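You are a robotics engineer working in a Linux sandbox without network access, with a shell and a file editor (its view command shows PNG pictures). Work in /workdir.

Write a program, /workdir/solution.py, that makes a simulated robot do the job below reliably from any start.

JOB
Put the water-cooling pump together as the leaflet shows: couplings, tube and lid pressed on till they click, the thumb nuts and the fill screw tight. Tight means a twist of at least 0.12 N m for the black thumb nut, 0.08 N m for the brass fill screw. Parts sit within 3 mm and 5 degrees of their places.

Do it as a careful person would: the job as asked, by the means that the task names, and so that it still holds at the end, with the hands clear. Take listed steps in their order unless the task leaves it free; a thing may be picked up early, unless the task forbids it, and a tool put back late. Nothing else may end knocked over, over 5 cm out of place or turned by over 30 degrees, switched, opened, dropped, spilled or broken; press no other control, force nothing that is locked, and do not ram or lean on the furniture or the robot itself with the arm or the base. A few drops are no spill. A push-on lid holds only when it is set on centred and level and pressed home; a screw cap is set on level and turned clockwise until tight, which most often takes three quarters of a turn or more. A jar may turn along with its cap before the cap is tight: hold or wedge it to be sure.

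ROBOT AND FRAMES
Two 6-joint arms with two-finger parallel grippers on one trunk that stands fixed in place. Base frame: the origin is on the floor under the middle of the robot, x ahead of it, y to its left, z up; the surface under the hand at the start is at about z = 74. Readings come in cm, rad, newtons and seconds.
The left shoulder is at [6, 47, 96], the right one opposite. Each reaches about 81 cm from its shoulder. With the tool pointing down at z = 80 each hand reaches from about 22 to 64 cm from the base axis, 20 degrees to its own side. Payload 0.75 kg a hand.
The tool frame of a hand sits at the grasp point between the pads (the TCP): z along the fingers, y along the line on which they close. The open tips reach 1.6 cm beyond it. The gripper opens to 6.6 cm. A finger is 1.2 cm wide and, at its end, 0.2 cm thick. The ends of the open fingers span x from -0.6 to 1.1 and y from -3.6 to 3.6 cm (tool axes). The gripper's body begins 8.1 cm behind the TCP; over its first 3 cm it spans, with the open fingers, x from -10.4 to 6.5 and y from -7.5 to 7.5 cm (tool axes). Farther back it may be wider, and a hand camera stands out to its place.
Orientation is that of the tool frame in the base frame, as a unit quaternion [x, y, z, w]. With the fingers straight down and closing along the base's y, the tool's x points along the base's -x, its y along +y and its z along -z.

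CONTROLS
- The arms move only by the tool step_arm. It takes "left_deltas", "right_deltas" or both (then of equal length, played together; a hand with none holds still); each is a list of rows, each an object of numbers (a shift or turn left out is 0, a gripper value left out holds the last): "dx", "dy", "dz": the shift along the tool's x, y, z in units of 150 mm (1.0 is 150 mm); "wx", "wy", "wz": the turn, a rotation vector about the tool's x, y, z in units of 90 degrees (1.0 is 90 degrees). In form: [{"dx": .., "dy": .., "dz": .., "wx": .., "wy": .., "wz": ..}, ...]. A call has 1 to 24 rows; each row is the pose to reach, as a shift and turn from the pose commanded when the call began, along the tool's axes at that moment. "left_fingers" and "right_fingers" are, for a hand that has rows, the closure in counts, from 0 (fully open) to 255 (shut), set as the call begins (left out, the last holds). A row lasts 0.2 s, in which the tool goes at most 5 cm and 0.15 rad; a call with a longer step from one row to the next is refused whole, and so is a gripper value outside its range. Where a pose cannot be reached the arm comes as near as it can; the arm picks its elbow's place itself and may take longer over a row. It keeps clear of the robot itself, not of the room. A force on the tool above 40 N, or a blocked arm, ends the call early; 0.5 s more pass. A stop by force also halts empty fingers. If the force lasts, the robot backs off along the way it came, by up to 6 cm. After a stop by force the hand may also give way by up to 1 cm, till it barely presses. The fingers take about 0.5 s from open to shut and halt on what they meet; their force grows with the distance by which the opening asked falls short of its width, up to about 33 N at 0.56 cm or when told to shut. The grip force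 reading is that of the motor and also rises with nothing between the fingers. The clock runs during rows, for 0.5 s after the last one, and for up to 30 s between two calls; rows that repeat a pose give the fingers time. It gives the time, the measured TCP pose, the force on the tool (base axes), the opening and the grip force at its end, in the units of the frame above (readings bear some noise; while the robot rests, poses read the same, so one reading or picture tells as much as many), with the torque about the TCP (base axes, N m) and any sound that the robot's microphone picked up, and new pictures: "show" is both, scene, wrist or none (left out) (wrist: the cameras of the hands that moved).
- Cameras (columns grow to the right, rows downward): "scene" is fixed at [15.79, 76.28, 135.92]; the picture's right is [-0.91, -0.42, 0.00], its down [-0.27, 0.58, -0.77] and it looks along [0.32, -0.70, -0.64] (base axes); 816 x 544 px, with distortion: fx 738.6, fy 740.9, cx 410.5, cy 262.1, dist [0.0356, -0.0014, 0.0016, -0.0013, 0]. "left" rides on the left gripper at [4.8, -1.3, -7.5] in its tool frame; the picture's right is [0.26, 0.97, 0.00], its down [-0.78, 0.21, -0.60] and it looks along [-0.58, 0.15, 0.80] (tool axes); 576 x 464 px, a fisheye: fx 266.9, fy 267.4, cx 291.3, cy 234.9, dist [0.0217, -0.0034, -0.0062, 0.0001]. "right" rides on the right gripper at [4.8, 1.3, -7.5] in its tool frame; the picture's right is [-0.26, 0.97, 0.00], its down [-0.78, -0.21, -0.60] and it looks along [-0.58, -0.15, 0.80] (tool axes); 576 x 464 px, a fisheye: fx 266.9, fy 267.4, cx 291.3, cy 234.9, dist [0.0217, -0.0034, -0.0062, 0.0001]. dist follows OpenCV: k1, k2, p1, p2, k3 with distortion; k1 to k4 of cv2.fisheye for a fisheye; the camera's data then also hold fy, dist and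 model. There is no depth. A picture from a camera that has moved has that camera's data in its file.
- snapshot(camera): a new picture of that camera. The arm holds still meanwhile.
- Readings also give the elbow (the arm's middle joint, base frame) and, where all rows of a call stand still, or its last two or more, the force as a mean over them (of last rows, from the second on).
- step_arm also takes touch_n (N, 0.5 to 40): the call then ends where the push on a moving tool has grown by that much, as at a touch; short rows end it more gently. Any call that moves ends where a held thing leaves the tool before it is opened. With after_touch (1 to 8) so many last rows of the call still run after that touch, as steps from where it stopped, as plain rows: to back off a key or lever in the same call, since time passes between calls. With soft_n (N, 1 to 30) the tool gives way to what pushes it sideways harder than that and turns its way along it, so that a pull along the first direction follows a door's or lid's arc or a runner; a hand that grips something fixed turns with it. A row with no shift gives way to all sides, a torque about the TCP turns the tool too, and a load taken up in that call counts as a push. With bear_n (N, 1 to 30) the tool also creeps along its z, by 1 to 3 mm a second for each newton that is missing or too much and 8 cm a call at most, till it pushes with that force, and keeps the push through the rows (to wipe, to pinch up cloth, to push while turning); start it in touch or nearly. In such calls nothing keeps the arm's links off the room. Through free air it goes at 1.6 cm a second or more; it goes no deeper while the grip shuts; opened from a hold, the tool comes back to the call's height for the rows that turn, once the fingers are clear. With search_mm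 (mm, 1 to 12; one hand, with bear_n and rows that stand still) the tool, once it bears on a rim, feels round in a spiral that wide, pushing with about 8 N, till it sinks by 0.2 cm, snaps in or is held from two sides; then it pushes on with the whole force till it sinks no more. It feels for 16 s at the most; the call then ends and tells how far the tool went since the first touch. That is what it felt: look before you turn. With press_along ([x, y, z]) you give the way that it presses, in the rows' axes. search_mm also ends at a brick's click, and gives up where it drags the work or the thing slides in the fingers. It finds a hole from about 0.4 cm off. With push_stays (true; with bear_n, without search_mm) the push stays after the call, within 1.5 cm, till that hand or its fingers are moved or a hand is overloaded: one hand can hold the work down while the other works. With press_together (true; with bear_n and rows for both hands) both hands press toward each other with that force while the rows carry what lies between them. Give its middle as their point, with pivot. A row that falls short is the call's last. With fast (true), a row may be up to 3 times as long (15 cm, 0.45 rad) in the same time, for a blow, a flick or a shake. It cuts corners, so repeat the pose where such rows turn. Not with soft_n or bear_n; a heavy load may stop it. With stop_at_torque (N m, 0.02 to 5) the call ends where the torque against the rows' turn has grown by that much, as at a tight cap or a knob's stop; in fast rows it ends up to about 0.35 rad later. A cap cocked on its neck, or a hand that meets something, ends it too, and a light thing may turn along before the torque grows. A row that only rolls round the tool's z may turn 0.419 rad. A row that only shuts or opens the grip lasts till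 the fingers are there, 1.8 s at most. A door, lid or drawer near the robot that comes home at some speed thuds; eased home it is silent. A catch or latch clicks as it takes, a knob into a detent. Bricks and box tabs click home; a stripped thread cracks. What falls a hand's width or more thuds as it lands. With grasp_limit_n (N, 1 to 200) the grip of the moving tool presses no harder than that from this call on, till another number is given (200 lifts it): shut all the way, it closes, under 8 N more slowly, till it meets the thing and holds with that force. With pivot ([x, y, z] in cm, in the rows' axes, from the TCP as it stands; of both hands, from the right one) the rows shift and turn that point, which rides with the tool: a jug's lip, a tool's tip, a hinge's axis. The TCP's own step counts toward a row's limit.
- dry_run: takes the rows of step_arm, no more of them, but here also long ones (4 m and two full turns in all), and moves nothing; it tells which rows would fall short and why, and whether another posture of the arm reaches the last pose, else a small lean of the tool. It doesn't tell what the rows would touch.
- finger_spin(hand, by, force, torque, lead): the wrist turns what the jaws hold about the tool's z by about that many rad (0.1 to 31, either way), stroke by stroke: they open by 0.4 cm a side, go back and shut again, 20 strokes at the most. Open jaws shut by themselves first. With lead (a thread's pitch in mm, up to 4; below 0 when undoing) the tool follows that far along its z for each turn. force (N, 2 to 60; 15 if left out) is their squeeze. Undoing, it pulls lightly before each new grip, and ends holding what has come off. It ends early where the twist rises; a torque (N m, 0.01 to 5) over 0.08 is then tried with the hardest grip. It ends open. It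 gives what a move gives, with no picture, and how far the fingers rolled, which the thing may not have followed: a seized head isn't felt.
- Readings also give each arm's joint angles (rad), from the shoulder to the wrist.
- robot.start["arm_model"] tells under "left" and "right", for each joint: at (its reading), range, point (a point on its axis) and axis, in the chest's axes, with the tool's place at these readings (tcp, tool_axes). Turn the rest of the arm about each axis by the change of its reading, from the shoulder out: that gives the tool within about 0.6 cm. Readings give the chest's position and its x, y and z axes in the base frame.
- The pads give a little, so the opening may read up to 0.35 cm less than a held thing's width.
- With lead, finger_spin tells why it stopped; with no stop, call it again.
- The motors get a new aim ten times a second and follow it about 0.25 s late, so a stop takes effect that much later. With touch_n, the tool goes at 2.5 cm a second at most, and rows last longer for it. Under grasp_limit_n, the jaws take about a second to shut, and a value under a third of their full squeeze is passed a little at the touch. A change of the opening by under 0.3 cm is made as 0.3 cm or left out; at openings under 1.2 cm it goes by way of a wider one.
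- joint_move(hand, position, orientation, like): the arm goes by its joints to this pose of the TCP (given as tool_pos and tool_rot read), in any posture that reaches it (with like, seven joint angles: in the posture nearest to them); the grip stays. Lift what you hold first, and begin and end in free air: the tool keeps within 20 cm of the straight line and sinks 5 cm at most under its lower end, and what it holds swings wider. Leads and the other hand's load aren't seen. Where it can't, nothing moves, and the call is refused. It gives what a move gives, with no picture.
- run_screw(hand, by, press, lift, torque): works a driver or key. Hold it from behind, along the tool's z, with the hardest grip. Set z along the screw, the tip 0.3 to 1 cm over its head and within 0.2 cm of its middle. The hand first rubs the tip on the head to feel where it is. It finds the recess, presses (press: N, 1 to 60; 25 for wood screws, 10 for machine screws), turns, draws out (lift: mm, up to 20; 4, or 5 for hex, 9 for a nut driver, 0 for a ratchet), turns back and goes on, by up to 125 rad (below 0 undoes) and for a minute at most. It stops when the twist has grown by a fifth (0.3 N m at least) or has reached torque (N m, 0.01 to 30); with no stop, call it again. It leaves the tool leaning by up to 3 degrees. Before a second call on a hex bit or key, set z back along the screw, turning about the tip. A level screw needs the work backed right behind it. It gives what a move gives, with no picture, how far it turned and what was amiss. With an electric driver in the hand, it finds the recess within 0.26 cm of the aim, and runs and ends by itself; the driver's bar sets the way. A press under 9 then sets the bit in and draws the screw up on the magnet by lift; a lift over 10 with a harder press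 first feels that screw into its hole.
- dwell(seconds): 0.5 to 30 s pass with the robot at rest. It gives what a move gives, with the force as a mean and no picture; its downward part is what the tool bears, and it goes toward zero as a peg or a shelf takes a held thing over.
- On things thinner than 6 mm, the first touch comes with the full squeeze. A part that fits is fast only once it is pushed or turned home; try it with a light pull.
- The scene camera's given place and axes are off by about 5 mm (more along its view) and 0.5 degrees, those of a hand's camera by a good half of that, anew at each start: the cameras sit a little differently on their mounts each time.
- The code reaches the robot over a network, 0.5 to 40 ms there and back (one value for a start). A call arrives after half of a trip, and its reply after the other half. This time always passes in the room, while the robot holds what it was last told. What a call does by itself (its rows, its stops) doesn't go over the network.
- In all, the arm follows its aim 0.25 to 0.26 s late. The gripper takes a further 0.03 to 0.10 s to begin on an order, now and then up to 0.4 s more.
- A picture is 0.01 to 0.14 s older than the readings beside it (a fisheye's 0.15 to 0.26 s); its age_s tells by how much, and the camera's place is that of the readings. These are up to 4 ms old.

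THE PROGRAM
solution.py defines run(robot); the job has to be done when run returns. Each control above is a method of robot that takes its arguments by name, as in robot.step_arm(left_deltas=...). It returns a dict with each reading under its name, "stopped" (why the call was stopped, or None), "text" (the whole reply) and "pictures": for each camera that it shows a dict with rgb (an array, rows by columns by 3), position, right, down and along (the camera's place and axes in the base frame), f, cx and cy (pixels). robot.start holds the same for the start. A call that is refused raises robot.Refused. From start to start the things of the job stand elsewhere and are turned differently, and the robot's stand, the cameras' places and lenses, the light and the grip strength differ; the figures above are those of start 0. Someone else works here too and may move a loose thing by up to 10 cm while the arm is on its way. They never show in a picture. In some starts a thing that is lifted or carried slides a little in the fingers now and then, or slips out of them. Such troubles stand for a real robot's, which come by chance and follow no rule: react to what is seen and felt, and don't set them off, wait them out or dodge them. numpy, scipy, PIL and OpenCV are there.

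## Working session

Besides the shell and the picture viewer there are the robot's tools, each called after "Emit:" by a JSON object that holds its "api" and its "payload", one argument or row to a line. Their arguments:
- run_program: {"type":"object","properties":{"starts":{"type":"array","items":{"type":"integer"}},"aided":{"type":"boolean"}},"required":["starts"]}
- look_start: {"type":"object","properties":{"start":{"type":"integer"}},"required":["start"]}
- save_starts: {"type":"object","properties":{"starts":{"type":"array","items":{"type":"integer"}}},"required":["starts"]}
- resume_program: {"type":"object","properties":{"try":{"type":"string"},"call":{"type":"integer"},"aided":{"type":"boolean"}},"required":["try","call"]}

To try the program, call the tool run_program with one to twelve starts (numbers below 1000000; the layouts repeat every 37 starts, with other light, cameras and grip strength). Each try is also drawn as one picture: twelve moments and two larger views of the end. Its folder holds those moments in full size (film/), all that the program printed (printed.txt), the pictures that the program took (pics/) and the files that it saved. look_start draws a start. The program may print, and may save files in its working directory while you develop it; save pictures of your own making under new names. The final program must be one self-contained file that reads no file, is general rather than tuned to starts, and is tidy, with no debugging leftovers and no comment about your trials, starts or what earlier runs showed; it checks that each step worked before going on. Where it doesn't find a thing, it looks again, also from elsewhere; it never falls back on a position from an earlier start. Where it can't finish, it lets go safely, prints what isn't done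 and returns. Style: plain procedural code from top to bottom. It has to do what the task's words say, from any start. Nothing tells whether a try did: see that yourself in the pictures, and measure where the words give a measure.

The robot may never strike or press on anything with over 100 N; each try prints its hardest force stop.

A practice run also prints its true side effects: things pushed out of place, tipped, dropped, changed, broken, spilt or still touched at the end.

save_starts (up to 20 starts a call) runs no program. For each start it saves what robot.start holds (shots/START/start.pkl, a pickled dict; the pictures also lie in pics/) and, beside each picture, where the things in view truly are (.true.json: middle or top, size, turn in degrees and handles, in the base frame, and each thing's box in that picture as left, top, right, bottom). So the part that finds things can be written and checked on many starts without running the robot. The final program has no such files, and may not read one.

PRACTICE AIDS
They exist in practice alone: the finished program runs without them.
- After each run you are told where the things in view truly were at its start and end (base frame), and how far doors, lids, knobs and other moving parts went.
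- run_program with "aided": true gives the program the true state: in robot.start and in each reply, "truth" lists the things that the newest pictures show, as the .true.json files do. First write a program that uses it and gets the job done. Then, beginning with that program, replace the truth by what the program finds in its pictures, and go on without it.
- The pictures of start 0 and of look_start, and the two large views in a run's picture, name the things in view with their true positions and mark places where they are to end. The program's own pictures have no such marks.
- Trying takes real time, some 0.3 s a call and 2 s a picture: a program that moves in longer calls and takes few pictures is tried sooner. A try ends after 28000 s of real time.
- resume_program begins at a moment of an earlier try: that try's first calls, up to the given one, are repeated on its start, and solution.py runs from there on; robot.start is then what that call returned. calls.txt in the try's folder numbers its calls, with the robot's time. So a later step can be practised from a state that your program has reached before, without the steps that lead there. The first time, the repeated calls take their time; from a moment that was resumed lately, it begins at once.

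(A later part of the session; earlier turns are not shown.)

```bash
cd /workdir; grep "PRINT" runs/046_*/log.txt | cut -c1-160; grep -h "collar\|clicked\|sunk coupling" runs/046_*/log.txt | cut -c1-150; grep -h "leaflet" runs/046_*/log.txt;  grep -B12 -A3 "PRINT" runs/046_start20/log.txt | cut -c1-170 | head -40
```

```text
runs/046_start20/log.txt: 315 PRINT tube: the tube is not where it was
runs/046_start20/log.txt: 427 PRINT The pump is assembled.
runs/046_start25/log.txt: 114 PRINT top: the body is not where it was
runs/046_start25/log.txt: 245 PRINT coupling 2: the coupling 2 can't be grasped
runs/046_start25/log.txt: 247 PRINT coupling 2: the coupling 2 can't be grasped
runs/046_start25/log.txt: 249 PRINT coupling 2: the coupling 2 can't be grasped
runs/046_start25/log.txt: 251 PRINT coupling 2: the coupling 2 can't be grasped
runs/046_start3/log.txt: 380 PRINT The pump is assembled.
runs/046_start33/log.txt: 167 PRINT coupling 1: the body is not where it was
runs/046_start33/log.txt: 380 PRINT The pump is assembled.
 149 collar 2.21 [ 1.5 -3.6 13.3] 1.06
 175 sunk coupling 1 [0.06 0.05 0.76] TRUE [0.11 0.03 0.58] tilt 2 yaw 180 ERR [-0.03 -0.05 -0.18] left
 189 clicked coupling 1 [-0.01 -0.    0.1 ] True TRUE [-0.02 -0.03 -0.02] tilt 1 yaw 179 ERR [ 0.03 -0.01 -0.12] left
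 233 collar 2.2 [ 1.3 -1.3 12.2] 1.09
 246 sunk coupling 2 [0.09 0.03 0.83] TRUE [ 0.06 -0.04  0.68] tilt 1 yaw -36 ERR [ 0.07 -0.02 -0.15] left
 261 clicked coupling 2 [ 0.01 -0.01  0.04] True TRUE [-0.04 -0.   -0.02] tilt 1 yaw -35 ERR [ 0.03  0.04 -0.06] left
 421 clicked tube [-0.09 -0.01  0.08] True TRUE [-0.    0.02 -0.03] tilt 0 yaw 140 ERR [ 0.09  0.01 -0.11] left
 210 collar 2.15 [ 2.8  1.8 12.7] 1.03
 225 sunk coupling 1 [-0.02  0.02  0.69] TRUE [-0.1   0.01  0.68] tilt 0 yaw 67 ERR [ 0.07 -0.03 -0.01] right
 241 clicked coupling 1 [-0.01  0.01  0.04] True TRUE [-0.2   0.1  -0.02] tilt 3 yaw 67 ERR [ 0.21  0.06 -0.05] right
 181 collar 2.21 [-3.  -0.2 12.5] 1.01
 196 sunk coupling 1 [-0.04  0.06  0.79] TRUE [-0.07 -0.07  0.58] tilt 1 yaw 36 ERR [-0.04 -0.12 -0.21] right
 210 clicked coupling 1 [ 0.02 -0.02  0.11] True TRUE [-0.07 -0.07 -0.02] tilt 1 yaw 36 ERR [ 0.06 -0.08 -0.12] right
 277 collar 2.22 [ 2.8  0.9 11.8] 1.01
 292 sunk coupling 2 [ 0.11 -0.09  0.79] TRUE [ 0.11 -0.1   0.68] tilt 2 yaw 50 ERR [-0.   -0.01 -0.11] right
 304 clicked coupling 2 [-0.03  0.    0.09] True TRUE [-0.06  0.05 -0.02] tilt 1 yaw 50 ERR [ 0.06 -0.   -0.11] right
 374 clicked tube [ 0.08 -0.09  0.01] True TRUE [-0.04  0.05 -0.03] tilt 0 yaw -275 ERR [-0.17 -0.05 -0.04] right
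 189 collar 2.19 [ 3.1 -1.5 10.4] 1.04
 203 sunk coupling 1 [ 0.   -0.02  0.66] TRUE [-0.02 -0.05  0.68] tilt 1 yaw -44 ERR [ 0.03 -0.01  0.02] left
 218 clicked coupling 1 [-0.06 -0.06 -0.03] True TRUE [-0.02 -0.05 -0.02] tilt 2 yaw -45 ERR [-0.04 -0.    0.  ] left
 267 collar 2.23 [ 3.6 -4.8 14.4] 1.1
 284 sunk coupling 2 [0.16 0.   0.75] TRUE [ 0.01 -0.03  0.68] tilt 1 yaw 96 ERR [ 0.13  0.09 -0.07] left
 298 clicked coupling 2 [0.22 0.01 0.01] True TRUE [ 0.15 -0.02 -0.02] tilt 1 yaw 96 ERR [ 0.07  0.04 -0.03] left
 374 clicked tube [-0.13 -0.07  0.19] True TRUE [-0.04 -0.05 -0.03] tilt 0 yaw 132 ERR [ 0.09 -0.   -0.22] left
  44 leaflet 0.93 [65.5 16.  74. ]
  44 leaflet 0.72 [72.5  4.5 74. ]
  44 leaflet 0.92 [ 66.5 -16.5  74. ]
  44 leaflet 0.78 [69.  -7.5 74. ]
 278 grip tube 0.67 [-0.01 -0.03  0.05 -0.   -0.   -0.  ] 4.59
 281 grip tube 0.89 [ 0.02  0.02 -0.04 -0.    0.01 -0.  ] 4.59
 283 down tube [ 0.18  0.32 -0.02  0.01 -0.01  0.  ]
 290 check tube 0.98 216 [ 0.61  0.04  0.05 -0.   -0.    0.  ]
 291 relay tube right [ 25.81 -13.86  76.61] -34 0 [25.  6. 74.]
 293 check tube 0.88 241 [-0.02 -0.05  0.01 -0.   -0.   -0.  ]
 298 took tube 4.51 4.55
 300 grip tube 0.94 [ 0.05  0.06 -0.12 -0.   -0.    0.  ] 4.51
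 305 rival 0.13 0.83 [ 0.33 -0.01 -5.11  0.    0.93 -0.  ]
 305 grip tube 0.83 [ 0.4  -0.01 -5.24  0.    0.93 -0.  ] 4.51
 307 down tube [ 0.76 -3.42  2.01 -0.92 -0.17 -0.  ]
 315 check tube 0.2 270 [-0.19  0.48 -0.01 -0.    0.    0.  ]
 315 PRINT tube: the tube is not where it was
 317 ===== tube t 556.9 cpu 51.54
 325 seen tube 0.83 [24.64  8.43 76.42] [-0.19  0.98 -0.  ]
 325 seen tube 0.41 [26.12  0.73 76.45] [ 0.19 -0.98  0.01]
--
 411 sunk tube [0.26 0.14 0.47] TRUE [ 0.64  0.32 -0.13] tilt 9 yaw 140 ERR [ 0.42  0.01 -0.6 ] left
 412   push 1.0 [-0.2   0.   -0.48] [0.9 0.  4. ]
 413   push 2.5 [-0.2  -0.01 -0.47] [ 1.8 -1.6  5.7]
 414   push 4.0 [ 0.02 -0.01 -0.27] [-5.5  4.1  6. ]
 415   push 5.5 [ 0.02 -0.01 -0.25] [-2.8  2.4  9.8]
 416   push 7.0 [-0.   -0.02 -0.16] [ 2.6 -1.6 11.9]
 417   push 8.5 [ 0.01 -0.02 -0.14] [-4.2  3.1 12. ]
 418   push 10.0 [ 0.01 -0.01 -0.14] [ 1.1 -1.9 15.4]
 419   > ['heard: snap']
 419   push 11.5 [ 0.05  0.02 -0.07] [-4.2  3.5 17.3]
 421 clicked tube [-0.09 -0.01  0.08] True TRUE [-0.    0.02 -0.03] tilt 0 yaw 140 ERR [ 0.09  0.01 -0.11] left
 424 released tube [-0.  0.  0.] TRUE [-0.    0.02 -0.03] tilt 0 yaw 140 ERR [ 0.01 -0.02 -0.03] left
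 427 PRINT The pump is assembled.
 427 END t 745.3 cpu 57.83
```

```bash
cd /workdir && ls -la . src && wc -l src/* && cat solution.py && cat hx.py
```

```text
.:
total 307712
drwxr-xr-x 14 agent agent      4096 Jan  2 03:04 .
drwxr-xr-x 22 root  root       4096 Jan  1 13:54 ..
-rw-r--r--  1 agent agent 309852003 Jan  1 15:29 E.pkl
drwxr-xr-x  2 agent agent      4096 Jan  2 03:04 __pycache__
-rw-r--r--  1 agent agent       495 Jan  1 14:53 an1.py
-rw-r--r--  1 agent agent      1473 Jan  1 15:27 an10.py
-rw-r--r--  1 agent agent      1617 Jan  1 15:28 an11.py
-rw-r--r--  1 agent agent      1142 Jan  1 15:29 an12.py
-rw-r--r--  1 agent agent      3375 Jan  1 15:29 an13.py
-rw-r--r--  1 agent agent       834 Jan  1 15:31 an14.py
-rw-r--r--  1 agent agent       691 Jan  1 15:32 an15.py
-rw-r--r--  1 agent agent       654 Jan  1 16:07 an16.py
-rw-r--r--  1 agent agent       390 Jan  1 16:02 an17.py
-rw-r--r--  1 agent agent       944 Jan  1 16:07 an18.py
-rw-r--r--  1 agent agent       418 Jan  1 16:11 an19.py
-rw-r--r--  1 agent agent      1084 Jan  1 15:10 an2.py
-rw-r--r--  1 agent agent       988 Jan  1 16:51 an20.py
-rw-r--r--  1 agent agent      1110 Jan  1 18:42 an21.py
-rw-r--r--  1 agent agent       413 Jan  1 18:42 an22.py
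-rw-r--r--  1 agent agent      2332 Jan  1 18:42 an23.py
-rw-r--r--  1 agent agent       230 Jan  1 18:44 an24.py
-rw-r--r--  1 agent agent       555 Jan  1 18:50 an25.py
-rw-r--r--  1 agent agent      1008 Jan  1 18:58 an26.py
-rw-r--r--  1 agent agent      1182 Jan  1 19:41 an27.py
-rw-r--r--  1 agent agent       955 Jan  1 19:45 an28.py
-rw-r--r--  1 agent agent       807 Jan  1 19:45 an29.py
-rw-r--r--  1 agent agent       535 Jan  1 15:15 an3.py
-rw-r--r--  1 agent agent      1407 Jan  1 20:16 an30.py
-rw-r--r--  1 agent agent       338 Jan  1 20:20 an31.py
-rw-r--r--  1 agent agent       907 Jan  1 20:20 an32.py
-rw-r--r--  1 agent agent      2250 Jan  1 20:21 an33.py
-rw-r--r--  1 agent agent       732 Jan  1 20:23 an34.py
-rw-r--r--  1 agent agent       630 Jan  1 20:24 an35.py
-rw-r--r--  1 agent agent       332 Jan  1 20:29 an36.py
-rw-r--r--  1 agent agent       721 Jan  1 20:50 an36.txt
-rw-r--r--  1 agent agent       601 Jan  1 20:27 an37.py
-rw-r--r--  1 agent agent      1517 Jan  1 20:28 an38.py
-rw-r--r--  1 agent agent       745 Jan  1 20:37 an39.py
-rw-r--r--  1 agent agent      1689 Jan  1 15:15 an4.py
-rw-r--r--  1 agent agent       971 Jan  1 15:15 an5.py
-rw-r--r--  1 agent agent      3192 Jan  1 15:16 an6.py
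-rw-r--r--  1 agent agent      1031 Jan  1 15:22 an7.py
-rw-r--r--  1 agent agent       786 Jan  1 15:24 an8.py
-rw-r--r--  1 agent agent      2460 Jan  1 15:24 an9.py
-rw-r--r--  1 agent agent      8506 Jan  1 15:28 arms.pkl
-rw-r--r--  1 agent agent   1032786 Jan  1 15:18 cal.pkl
-rw-r--r--  1 agent agent   1032786 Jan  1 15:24 cal0.pkl
-rw-r--r--  1 agent agent   1032786 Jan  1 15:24 cal1.pkl
drwxr-xr-x  2 agent agent      4096 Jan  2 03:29 ck
-rw-r--r--  1 agent agent   1626364 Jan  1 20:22 colours.pkl
-rw-r--r--  1 agent agent      4506 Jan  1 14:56 dev.py
-rw-r--r--  1 agent agent      4681 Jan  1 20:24 dv.py
-rw-r--r--  1 agent agent      1907 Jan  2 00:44 e1.py
-rw-r--r--  1 agent agent       323 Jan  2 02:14 ed.py
-rw-r--r--  1 agent agent     12271 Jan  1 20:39 ex.py
-rw-r--r--  1 agent agent      1632 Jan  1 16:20 exp1.py
-rw-r--r--  1 agent agent      1505 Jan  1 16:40 exp2.py
-rw-r--r--  1 agent agent      6140 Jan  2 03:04 hx.py
-rw-r--r--  1 agent agent      1454 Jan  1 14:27 lay.py
drwxr-xr-x  2 agent agent      4096 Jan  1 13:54 pics
-rw-r--r--  1 agent agent      3902 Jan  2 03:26 pl.py
-rw-r--r--  1 agent agent      2141 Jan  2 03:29 pl0.txt
-rw-r--r--  1 agent agent      2174 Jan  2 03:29 pl1.txt
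drwxr-xr-x 84 agent agent      4096 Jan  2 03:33 runs
-rw-r--r--  1 agent agent       311 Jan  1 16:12 sh.py
drwxr-xr-x 42 agent agent      4096 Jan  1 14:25 shots
-rw-r--r--  1 agent agent       347 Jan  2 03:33 solution.py
drwxr-xr-x  2 agent agent      4096 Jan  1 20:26 src
drwxr-xr-x  2 agent agent      4096 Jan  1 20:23 src_v1
drwxr-xr-x  2 agent agent      4096 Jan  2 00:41 src_v2
drwxr-xr-x  2 agent agent      4096 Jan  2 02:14 src_v3
drwxr-xr-x  2 agent agent      4096 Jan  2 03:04 src_v4
-rw-r--r--  1 agent agent       961 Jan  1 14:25 st.py
drwxr-xr-x  3 agent agent      4096 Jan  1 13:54 start0
-rw-r--r--  1 agent agent      3926 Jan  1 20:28 sv.py
-rw-r--r--  1 agent agent     76562 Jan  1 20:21 svcal.pkl
-rw-r--r--  1 agent agent       425 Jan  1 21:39 t1.py
-rw-r--r--  1 agent agent       667 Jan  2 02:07 t10.py
-rw-r--r--  1 agent agent      1519 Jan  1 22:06 t2.py
-rw-r--r--  1 agent agent       384 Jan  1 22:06 t3.py
-rw-r--r--  1 agent agent       789 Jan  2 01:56 t4.py
-rw-r--r--  1 agent agent       660 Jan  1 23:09 t5.py
-rw-r--r--  1 agent agent      1163 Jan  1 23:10 t6.py
-rw-r--r--  1 agent agent      1418 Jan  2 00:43 t7.py
-rw-r--r--  1 agent agent       527 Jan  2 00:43 t8.py
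-rw-r--r--  1 agent agent       432 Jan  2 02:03 t9.py
-rw-r--r--  1 agent agent     34617 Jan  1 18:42 trunk.pkl
drwxr-xr-x  2 agent agent      4096 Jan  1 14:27 v
-rw-r--r--  1 agent agent       958 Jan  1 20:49 vw.py
-rw-r--r--  1 agent agent       392 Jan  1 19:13 zoom.py
-rw-r--r--  1 agent agent       417 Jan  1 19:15 zz.py

src:
total 124
drwxr-xr-x  2 agent agent  4096 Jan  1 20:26 .
drwxr-xr-x 14 agent agent  4096 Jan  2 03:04 ..
-rw-r--r--  1 agent agent  1813 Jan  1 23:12 a_geom.py
-rw-r--r--  1 agent agent  4060 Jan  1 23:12 b_models.py
-rw-r--r--  1 agent agent 15259 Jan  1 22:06 c_vision.py
-rw-r--r--  1 agent agent  5306 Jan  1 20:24 d_arm.py
-rw-r--r--  1 agent agent  3943 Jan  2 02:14 e_move.py
-rw-r--r--  1 agent agent  3935 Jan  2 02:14 f_see.py
-rw-r--r--  1 agent agent 20572 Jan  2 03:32 g_plan.py
-rw-r--r--  1 agent agent 13684 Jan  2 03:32 h_afind.py
-rw-r--r--  1 agent agent 15145 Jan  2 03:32 h_handle.py
-rw-r--r--  1 agent agent 17676 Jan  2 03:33 i_job.py
    88 src/a_geom.py
    75 src/b_models.py
   320 src/c_vision.py
   137 src/d_arm.py
    91 src/e_move.py
   106 src/f_see.py
   401 src/g_plan.py
   244 src/h_afind.py
   370 src/h_handle.py
   430 src/i_job.py
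  2262 total
import sys; sys.path.insert(0,'/workdir')
import hx
def run(robot):
    hx.SNAP.update(('sunk','stroke','clicked','released','squeezed'))
    hx.LIMIT.update(mishaps=5,t=1100)
    todo=['top','coupling 1','coupling 2','tube']
    hx.undone=lambda:[n for n in todo if n not in hx.MOUNTED or n in hx.TURNED]
    hx.COVERS.clear()
    hx.main(robot)
"""Dev harness: runs src/ with logging, truth comparisons and checkpoints."""
import glob,pickle,sys,time,os,traceback
SRC=os.environ.get('SRC','/workdir/src')
for f in sorted(glob.glob(SRC+'/[a-y]_*.py')): exec(compile(open(f).read(),f,'exec'))
np.set_printoptions(suppress=True,precision=2,linewidth=200)
N=[0];TRUTH={'all':[],'now':[]};LOOKLOG=[];MOVELOG=[];OUT=[None];LAST={}
KIND={'pump body':'body','orange impeller':'impeller','red seal ring':'ring','white pump top':'top','blue strainer':'strainer','black thumb nut':'nut','chrome hose coupling':'coupling','clear reservoir tube':'tube','black reservoir lid':'lid','brass fill screw':'screw','fitting holder':'fitting holder','seal holder':'seal holder'}
def log(*a):
    if OUT[0] is None: OUT[0]=open('log.txt','a')
    print(f"{N[0]:4d}",*[round(float(x),2) if isinstance(x,(float,np.floating)) else x for x in a],file=OUT[0],flush=True)
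note=log
_print=print
def print(*a,**k):
    if 'file' in k: return _print(*a,**k)
    log('PRINT',*a);LAST.setdefault('msgs',[]).append(f"{N[0]} "+' '.join(map(str,a)))
_call=call
def call(control,**a):
    N[0]+=1;r=_call(control,**a);LAST['r']=r;LAST['t']=r.get('t',LAST.get('t'))
    if r.get('truth') and control=='snapshot':
        TRUTH['now']=r['truth']
        for t in r['truth']:
            if t['name']=='pump body': TRUTH['b']=t
    extra=[l for l in r['text'].split('\n') if l and not l.startswith(('t:','left_','right_','chest','left joints','right joints','truth','stops so far'))]
    if control=='step_arm' and (extra or r['stopped']) and not any('torque grew' in x for x in extra): log('  >',[x[:200] for x in extra] or r['stopped'])
    if control=='step_arm':
        h='left' if 'left_deltas' in a else 'right';MOVELOG.append((N[0],h,ARM[h]['q'].copy(),ARM[h]['force'].copy(),ARM[h]['width'],ARM[h]['held']))
    return r
def pose_of(name): return THINGS[name] if name in THINGS else THINGS['body']@frame(MOUNTED[name])
def truth_of(name):
    C=[t for t in TRUTH['now'] if KIND.get(t['name'])==kind(name)]
    return min(C,key=lambda t:norm(np.array(t['centre'])-middle(name,pose_of(name)))) if C else None
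def seen(tag,name,*a):
    fresh=LAST['r'].get('pictures');off=at(inv(THINGS['body']),pose_of(name)[:3,3])-SEATS[name]
    if not fresh and tag in SNAP and TRUTH['now']: call('snapshot',camera=STATE['busy']);fresh=True
    t=truth_of(name) if fresh else None;s=''
    if t and 'b' in TRUTH:
        b=TRUTH['b'];B=frame(b['centre'][:2]+[74],spin(b['yaw']*DEG));p=at(inv(B),t['centre'][:2]+[t['foot_top_z'][0]])-SEATS[name]
        e=tool(STATE['busy'])[:3,:3].T@THINGS['body'][:3,:3]@(off-p)
        s=f"TRUE {p} tilt {t['tilt']} yaw {t['yaw']-b['yaw']:.0f} ERR {e} {STATE['busy']}"
    log(tag,name,off,*a,s)
SNAP=set()
def draw(pic,items,z=2,gamma=.7):
    im=(255*(pic['rgb'][...,::-1]/255.)**gamma).astype(np.uint8)
    im=cv2.resize(im,None,fx=z,fy=z,interpolation=cv2.INTER_CUBIC)
    for k,(sh,T) in enumerate(items):
        e=edges(pic,sh,T,[it for j,it in enumerate(items) if j!=k])
        for u in e['pixels']: cv2.circle(im,tuple(((u+.5)*z-.5).round().astype(int)),1 if z>2 else 0,(255,0,255) if k==0 else (0,255,255),-1)
    return im
def show(pic,*names):
    for d in LOOKLOG[::-1]:
        if d['n']==pic['n']: d.update(after={k:v.copy() for k,v in THINGS.items()},names=names);break
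_look=look
def look(h):
    pic=_look(h);a=ARM[h];pic['n']=N[0];shot=LAST['r']['pictures'][h]
    os.makedirs('raw',exist_ok=True);cv2.imwrite(f'raw/{N[0]:04d}.png',shot['rgb'][:390,:,::-1],[cv2.IMWRITE_PNG_COMPRESSION,1])
    LOOKLOG.append(dict(n=N[0],hand=h,shot={k:v for k,v in shot.items() if k!='rgb'},T=pic['T'],q=a['q'].copy(),tool=tool(h),w=a['width'],held=a['held'],gain=a['gain'],grip=a.get('grip'),taken=a.get('taken'),things={k:v.copy() for k,v in THINGS.items()},mounted=dict(MOUNTED),truth=LAST['r'].get('truth')))
    return pic
def state(): return (ARM,THINGS,MOUNTED,LAST_SEEN,OBSTACLES,FAILED,N,TRUTH,TURNED)
def save_logs(): pickle.dump((LOOKLOG,MOVELOG),open('logs.pkl','wb'))
LIMIT={'mishaps':9,'t':3200}
def mark(name):
    if len(LAST.get('msgs',[]))>=LIMIT['mishaps'] or LAST['t']>LIMIT['t']: raise RuntimeError('dev guard')
    log('=====',name,'t',LAST['t'],'cpu',time.process_time());os.makedirs('ck',exist_ok=True)
    pickle.dump((state(),{k:v for k,v in STATE.items() if k!='robot'}),open(f"ck/{N[0]}_{LAST['t']:.1f}_{ARM['left']['q'].sum()+ARM['right']['q'].sum():.3f}.pkl",'wb'));save_logs()
def restore(f):
    old,st=pickle.load(open(f,'rb'));STATE.update(st)
    for a,b in zip(state(),old): a.clear();a.update(b) if isinstance(a,dict) else a.extend(b)
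def resume(robot):
    STATE['robot']=robot;s=robot.start;LAST['t']=s['t'];LAST['r']=s
    for f in sorted(glob.glob('/workdir/runs/*/ck/*.pkl'),key=lambda f:abs(float(os.path.basename(f).split('_')[1])-s['t']))[:20]:
        restore(f)
        if all(norm(forward(h,ARM[h]['q'])[:3,3]-s[h+'_tool_pos'])<.1 for h in HANDS): log('resumed',f);return
    raise SystemExit('no checkpoint')
def main(robot,upto=None):
    try:
        if robot.start['t']>0: resume(robot);assemble();finish()
        else: run(robot)
    except Exception: log('CRASH',traceback.format_exc());_print(traceback.format_exc()[-400:])
    save_logs();log('END t',LAST['t'],'cpu',time.process_time())
    _print(len(MOUNTED),'mounted;',len(LAST.get('msgs',[]))-1,'mishaps')
def raw(run,n,after=True):
    if LAST.get('run')!=run:
        LAST['run']=run;LAST['looks']=pickle.load(open(f'/workdir/runs/{run}/logs.pkl','rb'))[0]
        restore(max(glob.glob(f'/workdir/runs/{run}/ck/*.pkl'),key=lambda f:int(os.path.basename(f).split('_')[0])))
    d=min(LAST['looks'],key=lambda d:abs(d['n']-n));rgb=cv2.imread(f"/workdir/runs/{run}/raw/{d['n']:04d}.png")[...,::-1]
    pic=prepare({**d['shot'],'rgb':rgb},d['gain']);pic.update(T=d['T'],hand=d['hand'],q=d['q'],n=d['n']);hide_fingers(pic,d['tool'],d['w'])
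    THINGS.clear();THINGS.update(d.get('after',d['things']) if after else d['things']);MOUNTED.clear();MOUNTED.update(d['mounted'])
    ARM[d['hand']].update(q=d['q'],width=d['w'],held=d['held'],grip=d['grip'],taken=d['taken']);return pic,d
```

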